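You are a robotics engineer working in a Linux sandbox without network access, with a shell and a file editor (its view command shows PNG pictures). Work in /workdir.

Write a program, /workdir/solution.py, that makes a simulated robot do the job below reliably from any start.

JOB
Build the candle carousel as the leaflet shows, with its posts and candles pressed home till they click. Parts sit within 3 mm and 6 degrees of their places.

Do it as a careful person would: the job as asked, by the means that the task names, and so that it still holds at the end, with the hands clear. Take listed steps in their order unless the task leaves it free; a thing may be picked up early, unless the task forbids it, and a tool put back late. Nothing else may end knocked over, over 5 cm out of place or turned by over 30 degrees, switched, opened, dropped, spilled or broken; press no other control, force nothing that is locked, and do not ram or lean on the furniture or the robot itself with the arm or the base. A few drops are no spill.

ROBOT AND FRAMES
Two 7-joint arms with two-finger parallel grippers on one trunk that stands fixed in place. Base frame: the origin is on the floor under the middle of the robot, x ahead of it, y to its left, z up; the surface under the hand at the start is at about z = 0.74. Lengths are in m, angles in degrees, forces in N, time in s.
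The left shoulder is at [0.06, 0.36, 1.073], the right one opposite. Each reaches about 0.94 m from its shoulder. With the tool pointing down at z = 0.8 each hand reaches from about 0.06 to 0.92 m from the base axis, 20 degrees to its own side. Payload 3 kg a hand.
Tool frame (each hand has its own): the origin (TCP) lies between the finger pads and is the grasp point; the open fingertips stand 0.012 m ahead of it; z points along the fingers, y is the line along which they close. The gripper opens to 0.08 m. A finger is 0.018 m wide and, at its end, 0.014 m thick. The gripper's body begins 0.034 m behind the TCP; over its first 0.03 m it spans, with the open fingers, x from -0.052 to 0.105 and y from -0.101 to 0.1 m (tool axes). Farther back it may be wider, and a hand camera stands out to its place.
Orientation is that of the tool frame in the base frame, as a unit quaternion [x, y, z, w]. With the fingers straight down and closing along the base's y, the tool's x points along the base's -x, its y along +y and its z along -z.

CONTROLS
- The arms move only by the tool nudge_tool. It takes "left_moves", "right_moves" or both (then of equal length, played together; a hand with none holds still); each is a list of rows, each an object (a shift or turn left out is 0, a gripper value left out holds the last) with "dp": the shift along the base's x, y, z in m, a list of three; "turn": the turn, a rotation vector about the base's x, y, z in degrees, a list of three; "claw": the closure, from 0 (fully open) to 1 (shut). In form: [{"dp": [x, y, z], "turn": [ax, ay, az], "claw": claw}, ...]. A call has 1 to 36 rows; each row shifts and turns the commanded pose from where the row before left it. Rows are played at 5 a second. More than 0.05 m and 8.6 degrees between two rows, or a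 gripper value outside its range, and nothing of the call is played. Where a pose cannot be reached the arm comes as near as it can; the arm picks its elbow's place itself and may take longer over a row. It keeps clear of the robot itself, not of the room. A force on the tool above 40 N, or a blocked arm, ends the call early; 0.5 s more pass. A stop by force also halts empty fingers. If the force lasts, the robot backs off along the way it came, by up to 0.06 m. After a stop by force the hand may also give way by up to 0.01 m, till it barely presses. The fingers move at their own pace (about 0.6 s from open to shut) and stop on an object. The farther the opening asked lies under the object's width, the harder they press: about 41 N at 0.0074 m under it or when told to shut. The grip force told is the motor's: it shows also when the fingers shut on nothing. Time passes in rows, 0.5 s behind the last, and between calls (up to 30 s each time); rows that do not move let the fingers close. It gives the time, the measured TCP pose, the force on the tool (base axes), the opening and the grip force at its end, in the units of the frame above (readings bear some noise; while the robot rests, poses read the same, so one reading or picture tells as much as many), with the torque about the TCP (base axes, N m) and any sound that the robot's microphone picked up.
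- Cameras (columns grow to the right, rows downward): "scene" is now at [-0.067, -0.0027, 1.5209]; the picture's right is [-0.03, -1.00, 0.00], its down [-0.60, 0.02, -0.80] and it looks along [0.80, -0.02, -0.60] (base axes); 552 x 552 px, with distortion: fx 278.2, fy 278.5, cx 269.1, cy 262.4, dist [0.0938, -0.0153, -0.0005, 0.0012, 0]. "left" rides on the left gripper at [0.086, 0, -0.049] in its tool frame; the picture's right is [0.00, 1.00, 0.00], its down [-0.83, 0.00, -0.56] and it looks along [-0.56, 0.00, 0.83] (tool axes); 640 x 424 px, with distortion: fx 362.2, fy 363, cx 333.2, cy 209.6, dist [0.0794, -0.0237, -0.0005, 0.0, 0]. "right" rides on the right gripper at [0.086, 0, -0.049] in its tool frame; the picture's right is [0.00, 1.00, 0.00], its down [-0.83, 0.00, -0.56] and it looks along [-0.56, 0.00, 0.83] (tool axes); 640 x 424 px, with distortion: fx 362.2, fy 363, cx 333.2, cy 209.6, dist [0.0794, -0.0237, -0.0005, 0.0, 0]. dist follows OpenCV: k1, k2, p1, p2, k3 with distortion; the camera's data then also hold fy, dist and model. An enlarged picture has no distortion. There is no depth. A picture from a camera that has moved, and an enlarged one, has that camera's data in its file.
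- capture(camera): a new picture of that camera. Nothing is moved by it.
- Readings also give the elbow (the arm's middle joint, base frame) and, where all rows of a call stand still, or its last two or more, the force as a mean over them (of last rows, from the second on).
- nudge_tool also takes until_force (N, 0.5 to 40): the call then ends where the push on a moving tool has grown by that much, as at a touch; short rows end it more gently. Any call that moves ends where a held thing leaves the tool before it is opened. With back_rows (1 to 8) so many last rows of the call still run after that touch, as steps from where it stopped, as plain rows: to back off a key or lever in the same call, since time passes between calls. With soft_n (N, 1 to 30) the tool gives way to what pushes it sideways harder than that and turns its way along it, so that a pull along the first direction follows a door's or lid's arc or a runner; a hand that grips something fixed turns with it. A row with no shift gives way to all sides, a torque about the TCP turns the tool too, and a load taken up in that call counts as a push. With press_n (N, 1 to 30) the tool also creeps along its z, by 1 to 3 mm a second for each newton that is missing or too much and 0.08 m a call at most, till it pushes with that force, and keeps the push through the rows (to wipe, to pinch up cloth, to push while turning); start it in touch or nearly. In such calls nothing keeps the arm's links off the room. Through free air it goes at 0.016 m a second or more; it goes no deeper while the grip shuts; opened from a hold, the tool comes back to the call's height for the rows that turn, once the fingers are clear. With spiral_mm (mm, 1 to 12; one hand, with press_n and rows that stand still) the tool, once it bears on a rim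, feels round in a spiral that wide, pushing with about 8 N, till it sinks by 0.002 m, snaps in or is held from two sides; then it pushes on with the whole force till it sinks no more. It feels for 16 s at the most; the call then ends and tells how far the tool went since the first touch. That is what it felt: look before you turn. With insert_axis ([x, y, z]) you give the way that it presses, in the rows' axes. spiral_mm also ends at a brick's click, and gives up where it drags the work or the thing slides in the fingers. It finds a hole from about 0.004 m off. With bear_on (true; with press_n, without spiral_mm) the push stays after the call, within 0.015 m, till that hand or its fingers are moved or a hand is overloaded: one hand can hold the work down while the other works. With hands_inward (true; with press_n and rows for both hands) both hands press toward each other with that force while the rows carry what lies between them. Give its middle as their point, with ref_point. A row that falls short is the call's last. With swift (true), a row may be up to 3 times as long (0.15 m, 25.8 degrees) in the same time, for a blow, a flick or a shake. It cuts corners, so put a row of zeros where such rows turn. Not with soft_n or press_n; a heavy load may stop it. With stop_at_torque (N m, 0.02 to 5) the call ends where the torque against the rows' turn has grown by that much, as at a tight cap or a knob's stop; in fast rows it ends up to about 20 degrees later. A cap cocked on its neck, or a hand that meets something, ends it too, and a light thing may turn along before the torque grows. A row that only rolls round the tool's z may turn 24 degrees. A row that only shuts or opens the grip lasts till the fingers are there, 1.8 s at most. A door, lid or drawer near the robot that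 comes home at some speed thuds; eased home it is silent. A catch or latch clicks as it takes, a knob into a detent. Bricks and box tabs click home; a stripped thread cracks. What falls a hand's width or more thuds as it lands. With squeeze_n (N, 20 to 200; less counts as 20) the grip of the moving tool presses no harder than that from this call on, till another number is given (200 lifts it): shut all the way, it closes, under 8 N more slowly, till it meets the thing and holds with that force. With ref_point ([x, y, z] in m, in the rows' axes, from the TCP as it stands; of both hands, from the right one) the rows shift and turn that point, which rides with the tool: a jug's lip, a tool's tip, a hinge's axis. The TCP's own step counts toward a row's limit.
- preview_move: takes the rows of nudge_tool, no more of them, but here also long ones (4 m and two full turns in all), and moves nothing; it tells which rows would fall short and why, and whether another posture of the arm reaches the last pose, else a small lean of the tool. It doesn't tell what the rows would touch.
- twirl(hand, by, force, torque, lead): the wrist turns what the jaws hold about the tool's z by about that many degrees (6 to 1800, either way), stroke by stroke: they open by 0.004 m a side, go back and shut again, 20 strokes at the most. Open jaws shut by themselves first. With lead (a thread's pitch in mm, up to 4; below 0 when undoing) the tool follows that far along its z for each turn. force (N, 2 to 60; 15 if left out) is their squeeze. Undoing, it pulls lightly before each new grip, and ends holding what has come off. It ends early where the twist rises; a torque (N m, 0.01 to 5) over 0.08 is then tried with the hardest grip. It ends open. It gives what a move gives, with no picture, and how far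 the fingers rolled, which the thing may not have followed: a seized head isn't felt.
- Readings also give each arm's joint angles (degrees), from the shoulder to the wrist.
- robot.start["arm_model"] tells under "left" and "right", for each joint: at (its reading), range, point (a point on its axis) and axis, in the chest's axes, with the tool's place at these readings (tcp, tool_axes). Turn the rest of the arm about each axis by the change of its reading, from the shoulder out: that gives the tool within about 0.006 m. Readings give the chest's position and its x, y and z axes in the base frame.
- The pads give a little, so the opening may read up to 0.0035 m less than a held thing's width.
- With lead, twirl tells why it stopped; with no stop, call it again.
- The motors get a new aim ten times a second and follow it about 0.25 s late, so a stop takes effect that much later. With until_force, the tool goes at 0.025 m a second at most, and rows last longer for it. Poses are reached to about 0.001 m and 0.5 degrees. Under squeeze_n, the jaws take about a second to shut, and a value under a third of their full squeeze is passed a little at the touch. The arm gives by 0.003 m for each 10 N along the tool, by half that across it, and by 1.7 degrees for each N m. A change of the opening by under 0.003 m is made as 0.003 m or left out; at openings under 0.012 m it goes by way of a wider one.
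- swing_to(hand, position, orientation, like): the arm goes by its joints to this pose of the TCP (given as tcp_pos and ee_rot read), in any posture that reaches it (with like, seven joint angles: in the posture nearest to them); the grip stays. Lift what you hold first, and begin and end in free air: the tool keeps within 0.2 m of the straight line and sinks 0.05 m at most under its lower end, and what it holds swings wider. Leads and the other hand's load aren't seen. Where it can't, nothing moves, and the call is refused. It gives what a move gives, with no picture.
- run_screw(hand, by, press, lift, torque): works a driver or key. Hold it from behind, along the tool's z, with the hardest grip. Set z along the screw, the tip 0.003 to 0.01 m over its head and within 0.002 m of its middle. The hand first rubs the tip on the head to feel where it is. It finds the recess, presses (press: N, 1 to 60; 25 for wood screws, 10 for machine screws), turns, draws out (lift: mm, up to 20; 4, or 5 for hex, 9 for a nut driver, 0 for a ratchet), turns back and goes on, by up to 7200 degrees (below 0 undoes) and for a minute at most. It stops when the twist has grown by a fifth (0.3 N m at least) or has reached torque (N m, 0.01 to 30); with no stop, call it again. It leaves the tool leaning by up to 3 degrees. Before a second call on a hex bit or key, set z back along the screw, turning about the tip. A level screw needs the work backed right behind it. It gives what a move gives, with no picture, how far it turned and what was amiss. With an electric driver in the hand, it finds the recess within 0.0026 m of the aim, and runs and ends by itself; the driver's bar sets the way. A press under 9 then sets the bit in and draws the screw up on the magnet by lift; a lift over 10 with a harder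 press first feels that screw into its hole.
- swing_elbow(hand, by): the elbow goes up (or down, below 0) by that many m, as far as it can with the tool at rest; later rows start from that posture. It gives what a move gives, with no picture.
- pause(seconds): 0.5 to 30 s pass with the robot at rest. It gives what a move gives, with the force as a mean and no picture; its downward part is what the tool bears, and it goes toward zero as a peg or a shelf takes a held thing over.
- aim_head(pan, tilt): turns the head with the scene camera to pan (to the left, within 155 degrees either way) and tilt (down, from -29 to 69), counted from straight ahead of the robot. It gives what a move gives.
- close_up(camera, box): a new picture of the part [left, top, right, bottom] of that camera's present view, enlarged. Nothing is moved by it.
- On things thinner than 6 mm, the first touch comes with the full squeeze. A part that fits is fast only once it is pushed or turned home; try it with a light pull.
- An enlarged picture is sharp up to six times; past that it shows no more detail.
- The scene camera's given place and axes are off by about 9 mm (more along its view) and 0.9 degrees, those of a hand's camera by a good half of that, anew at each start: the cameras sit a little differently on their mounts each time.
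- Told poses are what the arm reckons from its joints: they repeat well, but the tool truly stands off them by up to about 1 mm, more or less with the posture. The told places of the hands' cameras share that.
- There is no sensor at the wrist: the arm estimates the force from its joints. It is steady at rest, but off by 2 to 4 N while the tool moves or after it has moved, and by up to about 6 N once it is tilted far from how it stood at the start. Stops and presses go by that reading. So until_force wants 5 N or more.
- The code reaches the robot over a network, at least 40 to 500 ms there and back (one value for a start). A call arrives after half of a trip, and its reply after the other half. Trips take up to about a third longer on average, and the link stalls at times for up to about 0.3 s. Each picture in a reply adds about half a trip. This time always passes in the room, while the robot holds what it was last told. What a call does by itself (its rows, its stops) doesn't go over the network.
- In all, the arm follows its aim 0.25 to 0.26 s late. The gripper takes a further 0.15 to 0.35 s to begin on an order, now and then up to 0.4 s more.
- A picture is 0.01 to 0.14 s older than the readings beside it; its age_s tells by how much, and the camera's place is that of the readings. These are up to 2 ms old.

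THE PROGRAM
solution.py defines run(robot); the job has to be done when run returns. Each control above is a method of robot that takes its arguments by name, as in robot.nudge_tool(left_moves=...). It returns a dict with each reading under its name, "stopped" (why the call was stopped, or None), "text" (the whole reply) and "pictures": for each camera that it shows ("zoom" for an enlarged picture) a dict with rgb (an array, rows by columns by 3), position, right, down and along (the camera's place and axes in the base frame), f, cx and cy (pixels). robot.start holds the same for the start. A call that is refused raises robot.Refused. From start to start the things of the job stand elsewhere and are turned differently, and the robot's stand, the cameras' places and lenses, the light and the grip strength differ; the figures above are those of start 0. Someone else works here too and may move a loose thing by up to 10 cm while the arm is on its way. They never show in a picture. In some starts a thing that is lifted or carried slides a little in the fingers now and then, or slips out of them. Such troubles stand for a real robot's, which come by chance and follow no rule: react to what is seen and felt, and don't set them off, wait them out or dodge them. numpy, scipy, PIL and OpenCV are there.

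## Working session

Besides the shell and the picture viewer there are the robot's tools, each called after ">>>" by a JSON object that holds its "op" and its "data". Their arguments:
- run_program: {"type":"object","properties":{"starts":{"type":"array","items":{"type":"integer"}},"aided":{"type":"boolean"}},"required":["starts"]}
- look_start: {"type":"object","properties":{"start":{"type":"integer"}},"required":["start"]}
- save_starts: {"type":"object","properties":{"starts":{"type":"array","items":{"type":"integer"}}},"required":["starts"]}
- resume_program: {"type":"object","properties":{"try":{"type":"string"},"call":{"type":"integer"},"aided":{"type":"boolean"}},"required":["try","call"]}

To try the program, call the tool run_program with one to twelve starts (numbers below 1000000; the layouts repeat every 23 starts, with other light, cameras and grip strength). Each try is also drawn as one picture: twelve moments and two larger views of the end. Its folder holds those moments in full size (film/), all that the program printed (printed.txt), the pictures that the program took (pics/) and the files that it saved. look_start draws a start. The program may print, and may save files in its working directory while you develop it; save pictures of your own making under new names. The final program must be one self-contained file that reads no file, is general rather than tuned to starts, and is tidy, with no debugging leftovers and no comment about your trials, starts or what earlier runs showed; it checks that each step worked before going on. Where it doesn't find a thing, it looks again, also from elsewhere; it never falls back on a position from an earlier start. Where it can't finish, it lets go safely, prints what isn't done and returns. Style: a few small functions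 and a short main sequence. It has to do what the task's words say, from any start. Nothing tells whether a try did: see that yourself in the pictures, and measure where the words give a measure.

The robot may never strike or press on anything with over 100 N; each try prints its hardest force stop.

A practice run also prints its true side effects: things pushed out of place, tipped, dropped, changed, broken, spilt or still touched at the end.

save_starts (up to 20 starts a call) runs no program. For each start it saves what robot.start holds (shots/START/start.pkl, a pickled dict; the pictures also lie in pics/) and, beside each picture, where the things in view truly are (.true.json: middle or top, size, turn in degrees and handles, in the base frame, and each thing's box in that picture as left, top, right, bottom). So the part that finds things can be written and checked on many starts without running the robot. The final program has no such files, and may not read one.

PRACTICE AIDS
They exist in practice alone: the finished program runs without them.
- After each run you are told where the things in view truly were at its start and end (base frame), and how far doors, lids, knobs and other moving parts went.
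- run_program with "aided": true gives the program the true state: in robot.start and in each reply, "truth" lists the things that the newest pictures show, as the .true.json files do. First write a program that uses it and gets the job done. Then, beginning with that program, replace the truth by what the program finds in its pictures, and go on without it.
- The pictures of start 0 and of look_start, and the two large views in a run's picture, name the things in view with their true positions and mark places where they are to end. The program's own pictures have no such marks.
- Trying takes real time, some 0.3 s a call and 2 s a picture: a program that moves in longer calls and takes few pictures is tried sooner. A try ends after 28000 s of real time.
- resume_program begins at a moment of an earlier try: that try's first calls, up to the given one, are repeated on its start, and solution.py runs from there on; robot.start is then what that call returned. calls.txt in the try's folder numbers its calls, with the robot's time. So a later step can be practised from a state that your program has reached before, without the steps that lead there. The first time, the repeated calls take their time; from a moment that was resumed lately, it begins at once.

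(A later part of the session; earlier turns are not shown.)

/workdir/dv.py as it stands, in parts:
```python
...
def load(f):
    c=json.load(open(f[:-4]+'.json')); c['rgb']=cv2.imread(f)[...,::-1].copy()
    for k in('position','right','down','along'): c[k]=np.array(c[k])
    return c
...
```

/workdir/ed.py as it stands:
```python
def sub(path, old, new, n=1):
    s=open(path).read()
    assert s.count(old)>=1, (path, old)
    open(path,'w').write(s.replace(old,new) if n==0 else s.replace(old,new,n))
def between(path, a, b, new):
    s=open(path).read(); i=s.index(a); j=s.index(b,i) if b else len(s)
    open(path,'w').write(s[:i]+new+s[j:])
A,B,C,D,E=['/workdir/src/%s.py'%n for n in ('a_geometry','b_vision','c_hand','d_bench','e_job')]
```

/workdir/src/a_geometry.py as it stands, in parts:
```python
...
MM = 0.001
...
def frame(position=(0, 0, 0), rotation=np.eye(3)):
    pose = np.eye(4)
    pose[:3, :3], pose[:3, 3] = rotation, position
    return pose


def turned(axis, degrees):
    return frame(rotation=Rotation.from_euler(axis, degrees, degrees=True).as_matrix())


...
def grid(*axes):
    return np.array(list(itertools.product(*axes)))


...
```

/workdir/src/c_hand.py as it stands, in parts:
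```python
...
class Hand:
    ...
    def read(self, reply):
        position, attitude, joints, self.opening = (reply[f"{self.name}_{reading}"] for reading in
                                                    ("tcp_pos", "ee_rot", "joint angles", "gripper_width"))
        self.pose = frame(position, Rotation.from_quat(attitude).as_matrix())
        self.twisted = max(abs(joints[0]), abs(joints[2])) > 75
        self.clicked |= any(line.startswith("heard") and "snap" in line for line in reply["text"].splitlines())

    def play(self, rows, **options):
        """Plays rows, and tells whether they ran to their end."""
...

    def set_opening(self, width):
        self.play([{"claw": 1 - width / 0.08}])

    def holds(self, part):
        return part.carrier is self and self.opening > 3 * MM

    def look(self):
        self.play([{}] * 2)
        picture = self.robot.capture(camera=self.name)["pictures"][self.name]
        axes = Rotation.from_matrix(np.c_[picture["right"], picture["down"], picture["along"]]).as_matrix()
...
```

```bash
cd /workdir; cat src/e_*.py; cat dev_tail.py
```

```text
# ---------------------------------------------------------------- choosing how to take and bring a part

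GAPE = 12 * MM            # how much wider than a part the fingers open
HOVER = 0.06              # height of the last look before a grasp
WORK_X = 0.60             # where the base is in easy reach of both hands
FROM_ABOVE = grid(range(0, 360, 15), range(-20, 31, 10))    # grasps, as yaw and pitch in the part's frame
PLUMB = grid(range(0, 360, 15), [0])
ASLANT = grid([0], range(35, 56, 5))                        # of a fallen part, to set it upright
ACROSS = (0, 70), (0, 90), (180, -90), (180, -110)          # of a fallen part, to carry it as it lies


@dataclass(eq=False)
class Seat:
    on: Kind
    place: tuple          # in mm, on the part that carries it
    filled: bool = False

    def pose(self, bench):
        return bench.all_of(self.on)[0].pose @ frame(np.multiply(self.place, MM)) @ turned("z", 45)


@dataclass
class Move:
    hand: Hand
    part: Part
    grasp: np.ndarray     # the tool's pose in the part's frame
    goal: np.ndarray      # the tool's pose where it lets go
    seat: Seat = None     # None: the part is only set down elsewhere


def effort(hand, pose, shape, cloud):
    """What it costs to bring the open hand down to a pose: the arm's strain and the nearness of things."""
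    strain = max(hand.strain(pose), hand.strain(raised(pose, 0.12)))
    if strain == np.inf or shape.lowest(pose) < TABLE:
        return np.inf
    balls = hand.balls(pose)
    tall = cloud[cloud[:, 2] > balls[:, 2].min() - 0.1]
    gap = min(cdist(balls, tall).min(initial=1), balls[:, 2].min() - MAT) - FOREARM
    near = cloud[(cloud[:, 2] > pose[2, 3] - 0.07) & (norm(cloud[:, :2] - pose[:2, 3], axis=1) < 0.22)]
    gap = min(gap, *(shape.distance(apply(inv(raised(pose, height)), near)) for height in (0, 0.03, 0.06, 0.09)))
    return strain + (max(0.018 - gap, 0) / 0.006) ** 2 if gap > MM else np.inf


def grasps(part, ways, height=None):
    """The tool's poses in a part's frame; over a fallen part they keep the hand clear of what it lies on."""
    shape = hand_shape(part.kind.width + GAPE)
    for yaw, pitch in ways:
        tool = part.pose @ frame((0, 0, height or part.kind.grip)) @ tool_attitude(yaw, pitch)
        dip = max(part.shape.lowest(part.pose) + 1.5 * MM - shape.lowest(tool), 0)
        if dip < 0.011:
            yield yaw, pitch, inv(part.pose) @ raised(tool, dip)


def seat_period(kind):
    """The turns by which a part may differ on its seat; 0: any."""
    return 90 if kind is CROSS else 0


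def best_placing(bench, hand, part, seat, grasp):
    """The least effort to bring a part held by grasp to a seat, and the tool's pose there."""
    shape, cloud = hand_shape(part.kind.width + GAPE), bench.cloud(but=part)
    poses = [seat.pose(bench) @ turned("z", yaw) @ grasp for yaw in range(0, 360, seat_period(part.kind) or 15)]
    return min(((effort(hand, pose, shape, cloud), pose) for pose in poses), key=first)


def choose(bench, kind, seats):
    """The best move of a part of this kind to a seat, if there is one; the hardest seat comes first."""
    shape, picks, plans = hand_shape(kind.width + GAPE), {}, []
    for part in bench.loose(kind):
        cloud, ways = bench.cloud(but=part), grasps(part, ASLANT if part.fallen else FROM_ABOVE)
        for hand, (yaw, pitch, grasp) in itertools.product(bench.hands, ways):
            cost, key = effort(hand, part.pose @ grasp, shape, cloud), (hand, pitch, yaw % (seat_period(kind) or 15))
            if cost < picks.get(key, [np.inf])[0]:
                picks[key] = cost, hand, part, grasp
    for seat in seats:
        least, move = np.inf, None
        for cost, hand, part, grasp in sorted(picks.values(), key=first):
            if cost < least:
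                further, goal = best_placing(bench, hand, part, seat, grasp)
                if cost + further < least:
                    least, move = cost + further, Move(hand, part, grasp, goal, seat)
        if move:
            plans.append((least if move.part.fallen else -least, move))
    return min(plans, key=first)[1] if plans else None


def choose_detour(bench, part, seats):
    """For a part that cannot go straight to a seat: the best move to a free spot from which it can."""
    shape, cloud = hand_shape(part.kind.width + GAPE), bench.cloud(but=part)
    if part.fallen:
        laid, later_ways = Part(part.kind, part.shape.lying()), ASLANT
        ways = [(10 * abs(share - 0.4), grasp) for share in np.arange(0.1, 0.95, 0.1)
                for *_, grasp in grasps(part, ACROSS, share * part.shape.height)]
    else:
        laid, later_ways = Part(part.kind, np.eye(4)), PLUMB[:2]
        ways = [(0, grasp) for *_, grasp in grasps(part, PLUMB)]
    now = [(cost + effort(hand, part.pose @ grasp, shape, cloud), hand, grasp)
           for hand in bench.hands for cost, grasp in ways]
    later = [(min(best_placing(bench, hand, part, seat, grasp)[0] for seat in seats), hand, grasp)
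             for hand in bench.hands for *_, grasp in grasps(laid, later_ways)]

    def easiest(options, pose):
        return min(((cost + effort(hand, pose @ grasp, shape, cloud), hand, grasp)
                    for cost, hand, grasp in sorted(options, key=first)[:5]), key=first)

    least, move = np.inf, None
    for pose in bench.free_places(laid, cloud):
        if (onward := easiest(later, pose)[0] + 5 * apart(pose, part.pose)) < least:
            cost, hand, grasp = easiest(now, pose)
            if cost + onward < least:
                least, move = cost + onward, Move(hand, part, grasp, pose @ grasp)
    return move


def rehearse(bench, move):
    """Whether the arm can make a whole move, by the robot's preview."""
    hand, pick = move.hand, move.part.pose @ move.grasp
    bench.make_way(hand)
    if hand.twisted:
        hand.park()
    shown = [hand.showing] if move.seat and move.part.fallen else []
    return hand.can_follow([raised(pick, 0.12), pick, raised(pick, 0.12), *shown, raised(move.goal, 0.12), move.goal])


def plan_move(bench, kind, seats):
    """The best next move that stands its rehearsal; failing that, the best of all."""
    mishaps, moves = [hand.mishaps for hand in bench.hands], []
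    for _ in range(8):
        move = choose(bench, kind, seats) or choose_detour(bench, bench.loose(kind)[0], seats)
        if not move:
            break
        if rehearse(bench, move):
            moves.insert(0, move)
            break
        moves.append(move)
        move.hand.mishaps = move.hand.mishaps + [move.part.pose @ move.grasp, move.goal]
    bench.hands[0].mishaps, bench.hands[1].mishaps = mishaps
    if not moves:
        raise Trouble(f"no hand can bring a {kind.name} to its seat")
    return moves[0]


# ---------------------------------------------------------------- handling

def fetch(bench, hand, part, grasp):
    """Takes hold of a part, after making sure that it is still there."""
    hand.set_opening(part.kind.width + GAPE)
    bench.travel(hand, raised(part.pose @ grasp, HOVER))
    hand.go(raised(part.pose @ grasp, HOVER), until_force=8)
    view = hand.look()
    if fit_resting([view], part, bench.parts, doubt=8 * MM) < SEEN:
        raise Trouble(f"the {part.kind.name} is not where it was")
    if part.kind is CANDLE and part.fallen and lies_reversed(view, part):
        part.pose = unrolled(part.pose @ frame((0, 0, 67 * MM)) @ turned("y", 180))
        raise Trouble("the candle lies the other way round")
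    hand.go(raised(part.pose @ grasp, HOVER - 0.01))
    hand.move(part.pose @ grasp, until_force=8)
    if apart(hand.pose, part.pose @ grasp) > 7 * MM:
        raise Trouble(f"the fingers met something on their way to the {part.kind.name}")
    hand.set_opening(0)
    part.pass_to(hand)
    part.taken_from, part.gripped = part.pose, part.local
    if not hand.holds(part):
        raise Trouble(f"the fingers missed the {part.kind.name}")


def fit_held(bench, views, part, swings, freedom):
    """Measures how a part sits in the fingers, where it may have slid or swung; tells whether it is seen there."""
    hand, believed = part.carrier, part.local
    if not hand.holds(part):
        raise Trouble(f"the {part.kind.name} slipped out")
    pivot = hand.pose @ nearest_twin(frame(rotation=part.gripped[:3, :3]), np.eye(4), 0)
    starts = [hand.pose @ turned("y", swing) @ part.gripped @ frame((0, 0, -slide * MM))
              for swing, slide in grid(swings, (0, 2, 4, 6, 8, 10, 13, 16, 20, -3))]
    seen = best_fit(views, [part], bench.parts, starts, lambda: pivot, freedom) > 0.33
    if not seen:
        part.local = believed
    return seen


def measure_held(bench, hand, part):
    """Measures a held part and the work in one picture; tells whether the part is seen."""
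    view = hand.look()
    seen = fit_held(bench, [view], part, [0], (0.5, 0.6, 2, 1, 0.5, 3))
    bench.locate_work([view])
    return seen


def inspect(bench, hand, part):
    """Shows a held part to the other hand's camera too, which sees how it leans in the fingers."""
    other = bench.other(hand)
    bench.travel(hand, hand.showing)
    hand.go(hand.showing)
    other.go(frame(part.middle) @ tool_attitude(-90 * other.side, 35) @ frame((0.08, 0, -0.2)))
    views = [hand.look(), other.look()]
    views[1].hand = Body(hand_shape(hand.opening), hand.pose)
    if not fit_held(bench, views, part, (0, 6, -6, 12, -12, 20, -20), (2, 0.6, 2, 1, 5, 3)):
        raise Trouble(f"the {part.kind.name} is not seen in the fingers")
    part.gripped = part.local


def seated(bench, part, seat):
    """The pose on its seat that is nearest to the part's present one."""
    return nearest_twin(seat.pose(bench), part.pose, seat_period(part.kind))


def align(bench, hand, part, seat, height):
    """Brings a held part onto its seat's axis, as the camera sees both, and tells whether it is there."""
    for _ in range(4):
        if not hand.move(raised(seated(bench, part, seat), height) @ inv(part.local), until_force=8):
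            return False
        measure_held(bench, hand, part)
        error = inv(seated(bench, part, seat)) @ part.pose
        if norm(error[:2, 3]) < 0.6 * MM and lean(error) < 0.8 or norm(error[:2, 3]) > 0.01:
            break
    return norm(error[:2, 3]) < 2 * MM and lean(error) < 3


def insert(bench, hand, part, seat, feel):
    """Lowers a held part onto its seat, if need be feeling for the hole; tells whether it went all the way."""
    stops = [mouth + 8 * MM for mouth in part.kind.mouths] + [0]
    for above, below in zip(stops, stops[1:]):
        if not align(bench, hand, part, seat, above):
            return False
        target = raised(seated(bench, part, seat), below)
        hand.move(raised(target, above - below - 2 * MM) @ inv(part.local))
        hand.move(raised(target, -2 * MM) @ inv(part.local), until_force=7)
        if feel and hand.holds(part) and part.pose[2, 3] > target[2, 3] + 3 * MM:
            hand.play([{}] * 5, press_n=10, spiral_mm=4, insert_axis=[0, 0, -1])
        if not hand.holds(part) or part.pose[2, 3] > target[2, 3] + 3 * MM:
            return False
    return True


def press_home(hand):
    """Pushes ever harder till the part clicks, then takes the push back."""
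    pushed = 0
    while not hand.clicked and pushed < 0.03:
        pushed += 3 * MM
        if not hand.play([{"dp": [0, 0, -3 * MM]}]):
            return
    hand.play([{"dp": [0, 0, pushed]}])


def put(bench, hand, part, seat):
    """Brings a held part to its seat and home; where its lean in the fingers is in doubt, it is inspected first."""
    doubtful, inspected, hand.clicked = lean(part.taken_from) > 15, False, False
    for attempt in range(4):
        if doubtful and not inspected:
            inspect(bench, hand, part)
            inspected = True
        cost, pose = best_placing(bench, hand, part, seat, inv(part.local))
        if cost == np.inf:
            break
        expected = seat.pose(bench)
        bench.travel(hand, raised(pose, part.kind.mouths[0] + 0.02))
        seen = measure_held(bench, hand, part) or inspected
        down = seen and apart(seat.pose(bench), expected) < 0.01 and insert(bench, hand, part, seat, feel=attempt > 0)
        if down and part.kind.clicks:
            press_home(hand)
        if hand.clicked if part.kind.clicks else down:
            return
        doubtful = attempt > 0 or not seen
    raise Trouble(f"the {part.kind.name} does not go onto its seat")


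def release(hand, part):
    hand.set_opening(part.kind.width + GAPE)
    part.pass_to(None)
    hand.go(raised(hand.pose, HOVER))


def set_down(bench, hand, part, pose):
    """Lowers a held part at a pose till it touches, and lets go of it."""
    bench.travel(hand, raised(pose, 0.01) @ inv(part.local))
    hand.move(raised(pose, -8 * MM) @ inv(part.local), until_force=7)
    release(hand, part)


def confirm(bench, hand, part, seat):
    """Makes sure that a part which gives no click has stayed on its seat."""
    view = hand.look()
    with suppress(Trouble):
        bench.locate_work([view])
    part.pose = seated(bench, part, seat)
    mark, target = fit_resting([view], part, bench.parts), seated(bench, part, seat)
    if mark < SEEN or apart(part.pose, target) > 3 * MM or lean(part.pose, target) > 5:
        raise Trouble(f"the {part.kind.name} did not stay on its seat")


def free_hands(bench):
    """Puts back what the hands hold, opens them, and untwists the arms."""
    for hand in bench.hands:
        part = next((part for part in bench.parts if part.carrier is hand), None)
        if part and (part.kind is BASE or not hand.holds(part)):
            part.pose = part.pose if part.kind is BASE else part.taken_from
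            release(hand, part)
        if hand.twisted:
            hand.park()
        if part and hand.holds(part):
            set_down(bench, hand, part, part.taken_from)


def slide_base(bench, hand, grasp, shift):
    """Draws the base along by a candle cup, easing some of its weight off the table."""
    fetch(bench, hand, bench.base, grasp)
    hand.move(raised(hand.pose, 2 * MM))
    goal = frame((*shift, 0)) @ hand.pose
    for _ in range(4):
        if hand.move(goal, stride=0.008, until_force=15) or not hand.holds(bench.base):
            break
    hand.move(raised(hand.pose, -2 * MM))
    release(hand, bench.base)
    bench.locate_work([hand.look()])


def draw_base_near(bench, views):
    """Slides the base over bare table till its far side is in reach too."""
    base, ring = bench.base, np.c_[around(0.125, 36), np.full(36, TABLE)]

    def drawback(shift):
        points = ring + (*base.pose[:2, 3] + shift, 0)
        bare = [view.lookup(view.masks["grey"], view.pixels(points[view.shows(points, bench.parts)])) for view in views]
        return 30 * (1 - np.concatenate(bare).mean()) + 25 * shift[0] + 10 * abs(shift[1])

    if base.pose[0, 3] < WORK_X + 0.03:
        return
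    shift = min(grid(np.arange(WORK_X - base.pose[0, 3], 0, 0.01), np.arange(-0.04, 0.041, 0.005)), key=drawback)
    cup = min(around(86 * MM, 4), key=lambda at: apply(base.pose, (*at, 0))[0])
    shape, cloud, slide = hand_shape(BASE.width + GAPE), bench.cloud(but=base), frame((*shift, 0))
    ways = [(hand, frame((*cup, 0)) @ grasp) for hand in bench.hands for *_, grasp in grasps(base, PLUMB)]
    costs = [sum(effort(hand, move @ base.pose @ grasp, shape, cloud) for move in (np.eye(4), slide))
             for hand, grasp in ways]
    if shift[0] < -0.02 and min(costs) < np.inf:
        slide_base(bench, *ways[np.argmin(costs)], shift)


# ---------------------------------------------------------------- the job

def leaflet():
    """The steps in their order: a kind of part, and the seats that it may take."""
    pegs = [Seat(TURNTABLE, (x, y, 6)) for x, y in around(31, 3)]
    return [(TURNTABLE, [Seat(BASE, (0, 0, 24))]),
            (FIR, pegs),
            (SNOWMAN, pegs),
            (POST, [Seat(BASE, (x, y, 20)) for x, y in around(66, 4, 45)]),
            (CROSS, [Seat(BASE, (0, 0, 125))]),
            (SPINDLE, [Seat(BASE, (0, 0, 36))]),
            (CANDLE, [Seat(BASE, (x, y, 23)) for x, y in around(86, 4)]),
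            (WHEEL, [Seat(BASE, (0, 0, 168))])]


def build_in(bench, kind, seats):
    """Brings one part to one of the seats or, where no hand can, to a spot from which one can."""
    move = plan_move(bench, kind, seats)
    hand, part, seat = move.hand, move.part, move.seat
    fetch(bench, hand, part, move.grasp)
    if seat is None:
        set_down(bench, hand, part, move.goal @ inv(move.grasp))
        bench.survey()
        return
    put(bench, hand, part, seat)
    release(hand, part)
    if not kind.clicks:
        confirm(bench, hand, part, seat)
    part.pose, seat.filled = seated(bench, part, seat), True
    part.pass_to(bench.all_of(seat.on)[0])


def do_step(bench, kind, seats):
    """Builds in all parts of a kind; after a mishap it looks the table over and tries again."""
    unsure = bench.missing() or bench.base.pose[0, 3] > WORK_X + 0.09
    for hand in bench.hands:
        hand.mishaps = []
    for _ in range(kind.count + 12):
        free = [seat for seat in seats if not seat.filled]
        try:
            if unsure:
                free_hands(bench)
                hints = [Part(kind, seat.pose(bench) @ way) for seat in free for way in attitudes(kind, False)]
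                draw_base_near(bench, bench.survey(hints))
            build_in(bench, kind, free)
            unsure = False
        except Trouble as trouble:
            print(f"Trying again: {trouble}.")
            unsure = True
            for hand in bench.hands:
                hand.mishaps.append(hand.pose)
        if not bench.unbuilt(kind):
            return
    raise Trouble(f"too many tries with a {kind.name}")


def run(robot):
    bench = Bench(robot)
    try:
        bench.find_base()
        for kind, seats in leaflet():
            do_step(bench, kind, seats)
        print("The carousel is built.")
    except (Trouble, robot.Refused) as trouble:
        undone = ", ".join(f"{bench.unbuilt(kind)} x {kind.name}" for kind, _ in leaflet() if bench.unbuilt(kind))
        print(f"Stopped: {trouble}. Not in place: {undone}.")
    with suppress(Trouble, robot.Refused):
        free_hands(bench)
    for hand in bench.hands:
        with suppress(Trouble, robot.Refused):
            hand.park()


# ================= development only
import pickle as _pk, time as _tm, traceback as _tb, sys as _sys
np.set_printoptions(precision=1, suppress=True, linewidth=220)
_F = None; _LOG = []; _R = None; _VIEWS = []
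def _log(*a):
    print('%4d %6.1f' % (len(_LOG), _R.t), *a, file=_F, flush=True)
def _p(T):
    return '%s lean %.1f spin %.0f' % (T[:3, 3] * 1e3, lean(T), spin(T))
class _Proxy:
    def __init__(s, r): s.r = r; s.start = r.start; s.Refused = r.Refused; s.t = 0; s.truth = {}
    def __getattr__(s, n):
        def call(**k):
            out = getattr(s.r, n)(**k)
            s.t = out.get('t', s.t)
            keep = dict(out); keep['pictures'] = {c: dict(v, rgb=cv2.imencode('.png', v['rgb'])[1]) for c, v in out.get('pictures', {}).items()}
            _LOG.append((n, k, keep))
            if out.get('truth'): s.truth = out['truth']
            if out.get('stopped') or 'heard' in out['text']:
                h = 'left' if 'left_moves' in k else 'right'
                _log('   ->', (out.get('stopped') or '')[:110], [x for x in out['text'].split('\n') if 'heard' in x], out.get(h + '_tcp_pos'), out.get(h + '_contact_force'), out.get(h + '_gripper_width'))
            return out
        return call
def _vs(part):
    ts = [t for t in _R.truth if part.kind.name in t['name']]
    if not ts: return ''
    d = min((part.middle - t['centre'] for t in ts), key=norm)
    return 'vs truth %s' % (d * 1e3)
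def _wrap(owner, name, after=None, before=None):
    f = owner[name] if isinstance(owner, dict) else getattr(owner, name)
    def g(*a, **k):
        if before: before(*a, **k)
        t0 = _tm.process_time()
        try: r = f(*a, **k)
        except Trouble as e:
            _log('TROUBLE in', name, e); raise
        if after: after(r, _tm.process_time() - t0, *a, **k)
        return r
    if isinstance(owner, dict): owner[name] = g
    else: setattr(owner, name, g)
_G = globals(); _B = []
def _alook(v, dt, hand):
    _VIEWS.append(dict(call=len(_LOG), hand=hand.name, cam=v.pose, tool=hand.pose, opening=hand.opening, white=hand.white,
        parts=[(p.kind.name, p.pose, None if p.carrier is None else 'hand' if isinstance(p.carrier, Hand) else p.carrier.kind.name) for p in _B[0].parts]))
    _VIEWS[-1]['stands'] = [([k.name for k in KIT if k.stand is s.shape][0], s.pose) for s in _B[0].stands]
    _R.lastview = v
_wrap(Bench, '__init__', lambda r, dt, b, robot: _B.append(b))
_wrap(Hand, 'look', _alook)
_wrap(Hand, 'calibrate', lambda r, dt, h, b: _log('calibrated', h.name, h.mount[:3, 3] * 1e3, Rotation.from_matrix(h.mount[:3, :3]).as_rotvec(degrees=True) * 10, _p(b.pose), _vs(b)))
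def _asurvey(views, dt, b, hints=()):
    _log('survey %d views %.0fs' % (len(views), dt))
    for p in b.parts: _log('    ', p.kind.name, _p(p.pose), '%.2f' % agreement(views, [p], b.parts), 'seated' if p.carrier else _vs(p))
_wrap(Bench, 'survey', _asurvey)
_wrap(Bench, 'locate_work', lambda r, dt, b, views: _log('   work', _p(b.base.pose), '%.2f' % agreement(views, [b.base], b.parts), _vs(b.base), *['tt %s %.2f' % (_p(t.local), agreement(views, [t], b.parts)) for t in b.all_of(TURNTABLE) if t.carrier is b.base and not b.all_of(POST)[0].carrier]))
_wrap(_G, 'rehearse', lambda r, dt, b, m: _log('CHOOSE' if m.seat else 'DETOUR', r, m.hand.name, m.part.kind.name, _p(m.part.pose), '| tool', _p(m.part.pose @ m.grasp), '| to', _p(m.goal), '' if r else _LOG[-1][2]['text'][:150]))
_wrap(_G, 'plan_move')
_wrap(_G, 'inspect', lambda r, dt, b, h, p: _log('   inspected', _p(p.local), '%.2f' % agreement([_R.lastview], [p], b.parts), _vs(p), '%.1fs' % dt))
_wrap(_G, 'fetch', lambda r, dt, b, h, p, g: _log('  fetched', _p(p.pose), _vs(p), 'w %.1f' % (h.opening * 1e3), 'local', _p(p.local)))
_wrap(_G, 'measure_held', lambda r, dt, b, h, p: _log('   held', _p(p.local), '%.2f' % agreement([_R.lastview], [p], b.parts), 'w %.1f' % (h.opening * 1e3), _vs(p), '%.1fs' % dt))
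_wrap(_G, 'align', lambda r, dt, b, h, p, s, z: _log('  aligned', r, _p(inv(seated(b, p, s)) @ p.pose), '| tool', _p(h.pose)))
_wrap(_G, 'insert', lambda r, dt, b, h, p, s, feel: _log('  inserted', r, _p(inv(seated(b, p, s)) @ p.pose)))
_wrap(_G, 'press_home', lambda r, dt, h: _log('  pressed', h.clicked))
_fr = fit_resting; _last = {}
def fit_resting(views, part, scene, **k):
    before = part.pose; m = _fr(views, part, scene, **k)
    if part in scene and len(views) == 1: _log('   rest', part.kind.name, 'moved', (part.pose - before)[:3, 3] * 1e3, 'lean %.1f' % lean(part.pose), '%.2f' % m, _vs(part))
    return m
_wrap(_G, 'confirm'); _wrap(_G, 'build_in', lambda r, dt, b, k, s: _log('DONE', k.name, 'left:', b.unbuilt(k)))
_wrap(_G, 'put'); _wrap(_G, 'draw_base_near', lambda r, dt, b, v: _log('base at', _p(b.base.pose)))
_DROP = {}
_put = put
def put(bench, hand, part, seat):
    if _DROP.get(part.kind.name, 0) > 0:
        _DROP[part.kind.name] -= 1
        rng = np.random.default_rng(int(abs(_R.start['left_tcp_pos'][0] * 1e4 + len(_LOG))))
        hand.go(raised(hand.pose, rng.uniform(0.05, 0.15)))
        hand.go(frame((*rng.uniform(-0.02, 0.02, 2), 0)) @ hand.pose @ turned('y', rng.uniform(-4, 4)))
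        _log('DROPPING', part.kind.name, _p(part.pose))
        hand.set_opening(0.05); hand.play([{}] * 5); hand.set_opening(0)
        raise Trouble('dropped on purpose')
    return _put(bench, hand, part, seat)
_run = run
def run(robot):
    global _F, _R
    _F = open('log.txt', 'w'); _R = _Proxy(robot)
    try: _run(_R)
    except Exception:
        _tb.print_exc(file=_F); _F.flush(); raise
    finally:
        _log('END cpu %.0f' % _tm.process_time())
        _pk.dump(dict(start={k: v for k, v in robot.start.items()}, log=_LOG, views=_VIEWS), open('log.pkl', 'wb'))
```

```bash
cd /workdir; cat rp.py; cat ev.py; cat lg.sh; ls runs/028; cat > /tmp/g.py <<'EOF'
import pickle,glob,numpy as np
for f in sorted(glob.glob('/workdir/runs/028/*/log.pkl')):
    L=pickle.load(open(f,'rb'))['log']
    shut={'left':False,'right':False}; vals=[]; low=[]
    for i,(n,k,o) in enumerate(L):
        for h in shut:
            for r in k.get(h+'_moves',[]) if n=='nudge_tool' else []:
                if 'claw' in r: shut[h]=r['claw']>0.99
            if shut[h] and h+'_grasp_force' in o and o[h+'_gripper_width']>0.003:
                vals.append(o[h+'_grasp_force'])
                if vals[-1]<20: low.append((i,n,vals[-1],o[h+'_gripper_width']))
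    print(f.split('/')[-2],len(vals),np.percentile(vals,[0,1,50,100]),low[:6])
EOF
python /tmp/g.py
```

```text
import pickle,sys,glob,time
exec(''.join(open(f).read() for f in sorted(glob.glob('/workdir/src/*.py'))))
np.set_printoptions(precision=1,suppress=True,linewidth=200)
KN={k.name:k for k in KIT}
def P(T): return '%s lean %.1f spin %.0f'%(T[:3,3]*1e3,lean(T),spin(T))
class Run:
    def __init__(s,name):
        s.dir=glob.glob(f'/workdir/runs/{name}*')[0];d=pickle.load(open(s.dir+'/log.pkl','rb'));s.log=d['log'];s.views={v['call']:v for v in d['views']};s.start=d['start']
    def view(s,call):
        v=s.views[call];c=dict(s.log[call-1][2]['pictures'][v['hand']]);c['rgb']=cv2.imdecode(c['rgb'],1)
        V=View(c,v['cam'],v['white'],Body(Shape(boxes=fingers(v['opening'])),v['tool']));V.rgb=c['rgb'];V.truth=s.log[call-1][2].get('truth',[]);V.call=call
        parts=[Part(KN[n],T) for n,T,_ in v['parts']]
        for p,(n,T,car) in zip(parts,v['parts']):
            if car=='hand': p.pass_to(V.hand)
            elif car: p.pass_to([q for q in parts if q.kind.name==car][0])
        return V,parts
def draw(V,parts,show=None,z=1,box=None,lines=True):
    im=cv2.resize(V.rgb,None,fx=z,fy=z,interpolation=cv2.INTER_CUBIC)[...,::-1].copy()
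    for p in (parts if show is None else show) if lines else []:
        for u in V.outline(p,parts)[1]: cv2.circle(im,tuple(np.round((u+.5)*z-.5).astype(int).tolist()),0 if z<3 else 1,(0,255,0),-1)
    if box is not None: im=im[max(0,int(box[1]*z)):int(box[3]*z),max(0,int(box[0]*z)):int(box[2]*z)]
    im=im[::-1,::-1].copy();cv2.putText(im,str(V.call),(4,16),0,.5,(0,255,255),1);return im
def tile(ims,cols,out='/tmp/m.png'):
    H=max(i.shape[0] for i in ims);W=max(i.shape[1] for i in ims);M=np.zeros(((len(ims)+cols-1)//cols*H,cols*W,3),np.uint8)
    for k,i in enumerate(ims): M[k//cols*H:k//cols*H+i.shape[0],k%cols*W:k%cols*W+i.shape[1]]=i
    cv2.imwrite(out,M)
def vs(V,part):
    ts=[t for t in V.truth if part.kind.name in t['name']]
    return min((part.middle-t['centre'] for t in ts),key=norm)*1e3 if ts else np.full(3,np.nan)
def zoomview(R,call,k):
    V,parts=R.view(call);c=dict(R.log[call-1+k][2]['pictures']['zoom']);c['rgb']=cv2.imdecode(c['rgb'],1)
    Z=View(c,V.pose,R.views[call]['white'],V.hand);Z.rgb=c['rgb'];Z.truth=V.truth;Z.call=call+k;return Z,parts,V
if __name__=='__main__':
    R=Run(sys.argv[1]);tile([draw(*R.view(int(c.rstrip('n'))),lines=not c.endswith('n')) for c in sys.argv[2:]],2)
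"""ev.py run...: true slides, drops and moves, merged with the troubles in the log"""
from rp import *
from scipy.optimize import linear_sum_assignment
import re
def events(name):
    R=Run(name);items=[];ev=[]
    for call,(n,k,o) in enumerate(R.log,1):
        if not o.get('truth') or 'left_tcp_pos' not in o: continue
        tools={h:frame(o[h+'_tcp_pos'],Rotation.from_quat(o[h+'_ee_rot']).as_matrix()) for h in ('left','right')}
        for nm in {t['name'] for t in o['truth']}:
            ts=[t for t in o['truth'] if t['name']==nm];old=[i for i in items if i['name']==nm]
            pred=[apply(tools[i['in']],i['loc']) if i['in'] else i['c'] for i in old]
            a,b=linear_sum_assignment(cdist(pred,[t['centre'] for t in ts])) if old else ([],[])
            for j in range(len(ts)):
                if j not in b: items.append(dict(name=nm,c=np.array(ts[j]['centre']),tilt=0,**{'in':None}))
            for i,j in zip(a,b):
                it,t=old[i],ts[j];c=np.array(t['centre']);tilt=t.get('tilt',0)
                h=[h for h in tools if o[h+'_grasp_force']>10 and o[h+'_gripper_width']>0.004 and norm(apply(inv(tools[h]),c)[:2])<(0.1 if 'base' in nm and norm(apply(inv(tools[h]),c)[2]-0.019)<0.005 else 0.025 if 'fir' in nm or 'snow' in nm or 'turnt' in nm or 'cross' in nm or 'wheel' in nm else 0.04) and abs(apply(inv(tools[h]),c)[1])<(0.1 if 'base' in nm else 0.008) and abs(apply(inv(tools[h]),c)[2]-0.02)<(0.05 if 'spind' in nm else 0.03)]
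                h=h[0] if h else None
                if h:
                    loc=apply(inv(tools[h]),c)
                    if it['in']!=h: it['loc']=loc;it['tilt']=tilt
                    elif norm(loc-it['loc'])>0.0022 or abs(tilt-it['tilt'])>2:
                        ev.append((call,'** SLID %s %s tilt %s->%s z %.0f w %.1f'%(nm,(loc-it['loc'])*1e3,it['tilt'],tilt,c[2]*1e3,o[h+'_gripper_width']*1e3)));it['loc']=loc;it['tilt']=tilt
                    it['c']=c
                elif it['in']:
                    d=c-apply(tools[it['in']],it['loc'])
                    if norm(d)>0.004: ev.append((call,'** FELL %s %s now %s tilt %s'%(nm,d*1e3,c*1e3,tilt)))
                    it['c']=c;it['tilt']=tilt
                elif (norm(c-it['c'])>0.003 or abs(tilt-it['tilt'])>2):
                    ev.append((call,'** MOVED %s %s now %s tilt %s'%(nm,(c-it['c'])*1e3,c*1e3,tilt)));it['c']=c;it['tilt']=tilt
                it['in']=h
    for l in open(R.dir+'/log.txt'):
        if re.search('TROUBLE|(CHOOSE|DETOUR) False|DETOUR|(inserted|pressed|aligned) False|limit|heard: (?!snap)|END',l): ev.append((int(l.split()[0]),re.sub(r'\[[^|]*lean[^|]*\|','',' '.join(l.split()[2:]))[:230]))
    last=None
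    for c,e in sorted(ev,key=first):
        if 'TROUBLE' in e and last and last[0]==c and 'TROUBLE' in last[1]: continue
        if re.search(r'(SLID|FELL) carousel (turntable|base).*(z 7[578]|7[78]\d\.\] tilt)|SLID brass spindle.*tilt [34]->[01]|MOVED .* \[ *-?[0-4]\. +-?[0-4]\. +-?[0-4]\.\] .*tilt [0-7]$|heard: thud',e): continue
        print(c,re.sub(' +',' ',e));last=c,e
for n in sys.argv[1:]: print('==',n);events(n)
#!/bin/bash
# lg.sh run from to : log lines without survey listings and work lines
awk -v a=$2 -v b=$3 '$1>=a && $1<=b' /workdir/runs/$1/log.txt | grep -v -E "^ *[0-9]+ +[0-9.]+      |${4:-   work}" | sed -e 's/the force on the tool changed by as much as was asked; the commanded pose now li/touch/' -e 's/stopped in row/row/' -e 's/  */ /g' | cut -c1-180ls: cannot access 'runs/028': No such file or directory
```

```bash
cd /workdir; ls runs | tail -14; sed -i "s#/workdir/runs/028/\*/log.pkl#/workdir/runs/028*/log.pkl#" /tmp/g.py; python /tmp/g.py; df -h . | tail -1
```

```text
024_start8
025_start24
026_start24
027_start24
028_start23
028_start28
028_start29
028_start30
028_start31
028_start34
028_start47
028_start48
028_start49
028_start50
028_start23 185 [35.8   36.168 37.    37.8  ] []
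028_start28 210 [28.2 28.3 29.  29.9] []
028_start29 187 [29.3 29.4 30.  30.6] []
028_start30 208 [38.2 38.3 38.9 39.7] []
028_start31 192 [30.9   31.191 32.    32.6  ] []
028_start34 193 [34.2 34.3 35.  35.7] []
028_start47 216 [ 0.   0.  44.  44.8] [(558, 'nudge_tool', 0.0, 0.0134), (559, 'nudge_tool', 0.0, 0.0134), (560, 'nudge_tool', 0.0, 0.0134), (562, 'nudge_tool', 0.0, 0.0134), (563, 'nudge_tool', 0.0, 0.0134), (564, 'nudge_tool', 0.0, 0.0134)]
028_start48 200 [25.3 25.4 26.  26.9] []
028_start49 186 [33.1 33.2 34.  34.9] []
028_start50 204 [40.1   40.103 41.    41.9  ] []
/dev/vda        252G  4.5G   77G   6% /
```

```bash
cd /workdir; cp -r src src_v4; cat > /tmp/e1.py <<'EOF'
from ed import *
sub(C,'''        position, attitude, joints, self.opening = (reply[f"{self.name}_{reading}"] for reading in
                                                    ("tcp_pos", "ee_rot", "joint angles", "gripper_width"))
''','''        readings = "tcp_pos", "ee_rot", "joint angles", "gripper_width", "grasp_force"
        position, attitude, joints, self.opening, self.squeeze = (reply[f"{self.name}_{key}"] for key in readings)
''')
sub(C,'''    def set_opening(self, width):
        self.play([{"claw": 1 - width / 0.08}])

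    def holds(self, part):
        return part.carrier is self and self.opening > 3 * MM
''','''    def set_opening(self, width):
        """Opens or shuts the fingers, anew if a jolt has halted them."""
        for _ in range(3):
            if self.play([{"claw": 1 - width / 0.08}]):
                return

    def holds(self, part):
        return part.carrier is self and self.opening > 3 * MM and self.squeeze > 10
''')
sub(E,'''    starts = [hand.pose @ turned("y", swing) @ part.gripped @ frame((0, 0, -slide * MM))
              for swing, slide in grid(swings, (0, 2, 4, 6, 8, 10, 13, 16, 20, -3))]
''','''    spins = (0, 4, -4, 8, -8) if part.kind.fold else [0]
    starts = [hand.pose @ turned("y", swing) @ part.gripped @ frame((0, 0, -slide * MM)) @ turned("z", turn)
              for swing, slide, turn in grid(swings, (0, 2, 4, 6, 8, 10, 13, 16, 20, -3), spins)]
''')
EOF
PYTHONPATH=/workdir python /tmp/e1.py; grep -n "held\|TROUBLE" runs/028_start30/log.txt | head -40; cat t_held.py
```

```text
29: 114  263.6    held [-0.4  0.3 28.7] lean 179.7 spin -120 0.82 w 21.3 vs truth [ 0.4 -0.9  0.2] 0.2s
31: 117  272.0    held [-0.4  0.2 28.6] lean 179.8 spin -120 0.87 w 21.3 vs truth [ 0.6 -0.3  0.5] 0.1s
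33: 120  275.1    held [-0.3  0.2 28.6] lean 179.8 spin -120 0.87 w 21.3 vs truth [ 0.1 -0.1  0.1] 0.1s
43: 140  311.6    held [-6.   0.5 31.3] lean 169.8 spin 29 0.82 w 19.5 vs truth [ 0.5 -0.8 -1. ] 0.2s
45: 143  319.9    held [-6.1  0.6 31.5] lean 169.7 spin 29 0.81 w 19.5 vs truth [ 0.  -0.5 -0.6] 0.2s
47: 146  323.1    held [-6.1  0.7 31.4] lean 169.7 spin 29 0.83 w 19.5 vs truth [ 0.1 -0.6 -0.6] 0.2s
49: 149  326.2    held [-6.   0.6 31.4] lean 169.7 spin 29 0.78 w 19.5 vs truth [ 0.1 -0.3 -0.7] 0.2s
51: 152  329.3    held [-6.   0.6 31.4] lean 169.8 spin 29 0.81 w 19.5 vs truth [-0.1 -0.3 -0.7] 0.2s
61: 172  362.4    held [-0.3 -0.  32.2] lean 179.7 spin -75 0.78 w 19.8 vs truth [ 0.4 -0.6 -0.5] 0.2s
63: 175  370.8    held [-0.4 -0.1 32.5] lean 179.7 spin -75 0.76 w 19.8 vs truth [ 1.3  0.1 -0.6] 0.2s
65: 178  373.9    held [-0.4  0.  32.3] lean 179.7 spin -75 0.73 w 19.8 vs truth [ 1.3  0.1 -0.5] 0.2s
76: 198  411.0    held [-4.   0.4 24.6] lean 169.8 spin 0 0.80 w 23.0 vs truth [-0.4 -0.7 -0.3] 0.2s
78: 201  419.4    held [-4.   0.4 24.4] lean 169.7 spin 0 0.76 w 22.5 vs truth [ 0.1 -0.4  0.3] 0.2s
88: 221  452.8    held [-0.8  0.6 87.3] lean 179.5 spin -60 0.82 w 15.8 vs truth [ 0.1 -0.6 -0.1] 0.3s
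90: 224  460.2    held [-0.9  0.4 87.5] lean 179.5 spin -60 0.82 w 15.8 vs truth [ 0.5 -0.3 -0.6] 0.3s
101: 248  497.2    held [-0.   0.6 88.1] lean 179.8 spin -45 0.91 w 16.0 vs truth [ 0.7 -0.3  0.7] 0.3s
103: 251  504.6    held [ 0.   0.6 88.1] lean 179.8 spin -45 0.82 w 16.0 vs truth [0.5 0.2 0.9] 0.3s
105: 254  507.8    held [ 0.1  0.6 88.2] lean 179.9 spin -45 0.85 w 16.0 vs truth [1.2 0.1 0.8] 0.2s
116: 276  542.0    held [ 0.6  0.2 93.2] lean 179.8 spin -45 0.90 w 16.0 vs truth [ 0.9 -0.9  0.2] 0.4s
118: 279  549.1    held [ 0.6  0.3 93.2] lean 179.8 spin -45 0.84 w 16.0 vs truth [ 0.8 -0.7  0.3] 0.4s
129: 300  581.6    held [14.6 -0.2 87.3] lean 170.0 spin -30 0.82 w 15.8 vs truth [ 0.1 -0.8  0.1] 0.4s
131: 303  587.4    held [14.7  0.2 87.5] lean 169.9 spin -30 0.86 w 15.8 vs truth [-0.3 -1.3 -0.2] 0.4s
133: 306  590.7    held [14.6  0.  87.2] lean 170.0 spin -30 0.85 w 15.8 vs truth [ 0.4 -1.2 -0. ] 0.4s
135: 309  594.1    held [14.6  0.1 87.2] lean 170.0 spin -30 0.88 w 15.8 vs truth [ 0.3 -1.1  0. ] 0.4s
146: 332  631.7    held [ 0.2 -0.3 24.1] lean 179.6 spin -105 0.15 w 27.0 vs truth [ 0.2 -0.5  0.9] 0.9s
147: 340  645.9 TROUBLE in inspect the cross is not seen in the fingers
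148: 340  645.9 TROUBLE in put the cross is not seen in the fingers
149: 340  645.9 TROUBLE in build_in the cross is not seen in the fingers
174: 386  744.2    held [ 0.4  0.2 23.5] lean 179.8 spin -120 0.80 w 26.5 vs truth [ 0.4 -0.1 -0.3] 0.5s
176: 389  748.9    held [ 0.2  0.2 23.4] lean 179.8 spin -120 0.82 w 26.5 vs truth [ 0.4 -0.4  0.2] 0.4s
186: 408  779.7    held [  0.4  -0.8 129.8] lean 179.5 spin -60 0.60 w 15.0 vs truth [ 0. -0.  0.] 0.8s
188: 411  783.9    held [ -0.2  -0.4 129.8] lean 179.7 spin -60 0.64 w 15.0 vs truth [ 0.7 -0.5 -0.1] 0.4s
190: 414  787.3    held [  0.5  -0.6 129.8] lean 179.6 spin -60 0.58 w 15.0 vs truth [-0.1 -0.  -0. ] 0.8s
192: 417  791.2    held [  0.3  -0.2 129.6] lean 179.7 spin -60 0.60 w 15.0 vs truth [ 0.5 -0.4  0.2] 0.8s
195: 422  800.8    held [  0.   -0.3 129.6] lean 179.7 spin -60 0.92 w 15.0 vs truth [ 0.3 -0.3  0.1] 0.5s
205: 445  854.5    held [10.5  0.5 55.2] lean 170.1 spin 135 0.50 w 14.0 vs truth [-0.1  0.1  2.1] 0.8s
207: 448  864.8    held [10.3  0.6 55.4] lean 170.3 spin 135 0.60 w 14.0 vs truth [-0.5  0.1  1.7] 0.6s
209: 451  868.3    held [10.4  0.5 54.9] lean 170.1 spin 135 0.63 w 14.0 vs truth [-0.4  0.1  2.1] 0.4s
220: 473  914.1    held [ 9.7  0.7 55.3] lean 169.9 spin 120 0.62 w 13.8 vs truth [ 0.3 -0.4  2.4] 0.5s
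222: 476  922.0    held [ 9.8  0.6 55.4] lean 169.9 spin 120 0.60 w 13.8 vs truth [-0.5  0.1  2.1] 0.6s
"""in-hand fit on logged views: change of the foot against the grasp-time pose, with simulated slides"""
import rp
from rp import *
import collections
def dataset(runs):
    out=[]
    for name in runs:
        R=Run(name);prior=None;n=0
        for c in R.views:
            V,parts=R.view(c);held=[p for p in parts if p.carrier is V.hand]
            if not held: prior=None;continue
            p=held[0]
            if prior is None: prior=p.local;n=0;t0=apply(inv(V.hand.pose),min((t['centre'] for t in V.truth if p.kind.name in t['name']),key=lambda c:norm(p.middle-c)))
            n+=1
            if n<=2: out.append((name,c,V,parts,p,prior))
    return out
if __name__=='__main__':
  D=dataset(['014_start2','014_start4','013_start0'])
  for free,reaches,sig in eval(sys.argv[1]):
    rp.SIG=sig;res=collections.defaultdict(list)
    for name,c,V,parts,p,prior in D:
        for k,(sl,ti) in enumerate(((0,0),(.003,0),(.006,0),(0,3),(0,-3))):
            p.local=turned('y',ti)@prior@frame((0,0,sl))
            fit([V],[p],parts,V.hand.pose@frame(rotation=prior[:3,:3]@turned('z',-spin(prior))[:3,:3]),free,reaches)
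            e=inv(prior)@p.local
            res[p.kind.name,k].append((norm(e[:2,3])*1e3,e[2,3]*1e3))
    print(free,reaches,sig)
    for kind in KIT[1:]:
        print('  %-10s'%kind.name,' | '.join('%3.1f %4.1f z%4.1f'%(np.median(np.array(res[kind.name,k])[:,0]),np.max(np.array(res[kind.name,k])[:,0]),np.max(abs(np.array(res[kind.name,k])[:,1]))) for k in range(5)),len(res[kind.name,0]))
```

```bash
cd /workdir; grep -n "limit" runs/028_*/log.txt | cut -c1-260; ./lg.sh 028_start47 550 570
```

```text
runs/028_start47/log.txt:258: 558  937.5    -> stopped in row 1 (right hand): the force on the tool passed its limit at 40 N (the readings are from after the [] [0.6155, -0.2896, 0.8019] [-0.1, 1.1, -0.9] 0.0138
runs/028_start47/log.txt:265: 580  982.4    -> stopped in row 2 (right hand): the force on the tool passed its limit at 40 N (the readings are from after the [] [0.6163, -0.2909, 0.8043] [0.4, 1.6, 0.0] 0.0138
runs/028_start48/log.txt:150: 341  529.4    -> stopped in row 1 (left hand): the force on the tool passed its limit at 40 N (the readings are from after the  [] [0.6104, -0.0349, 0.8889] [0.2, 0.9, 0.5] 0.0266
 550 925.3 CHOOSE True right candle [ 615.3 -290.3 745.7] lean 0.0 spin 0 | tool [ 615.3 -290.3 801.7] lean 170.0 spin 105 | to [662.3 -71.5 819.3] lean 170.1 spin 91 
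 555 931.9 rest candle moved [-0.2 0.8 -0. ] lean 0.0 0.59 vs truth [0.1 0.6 2.7]
 558 937.5 -> row 1 (right hand): the force on the tool passed its limit at 40 N (the readings are from after the [] [0.6155, -0.2896, 0.8019] [-0.1, 1.1, -0.9] 0.0138
 558 937.5 fetched [ 615.1 -289.4 745.7] lean 0.0 spin 0 vs truth [0.1 0.6 2.7] w 13.8 local [ 9.5 0.2 55.4] lean 170.0 spin 105
 562 943.9 held [ 9.5 0.2 55.4] lean 170.0 spin 105 0.00 w 13.4 vs truth [-84.6 -87.5 141.3] 0.8s
 570 956.6 TROUBLE in inspect the candle is not seen in the fingers
 570 956.6 TROUBLE in put the candle is not seen in the fingers
 570 956.6 TROUBLE in build_in the candle is not seen in the fingers
```

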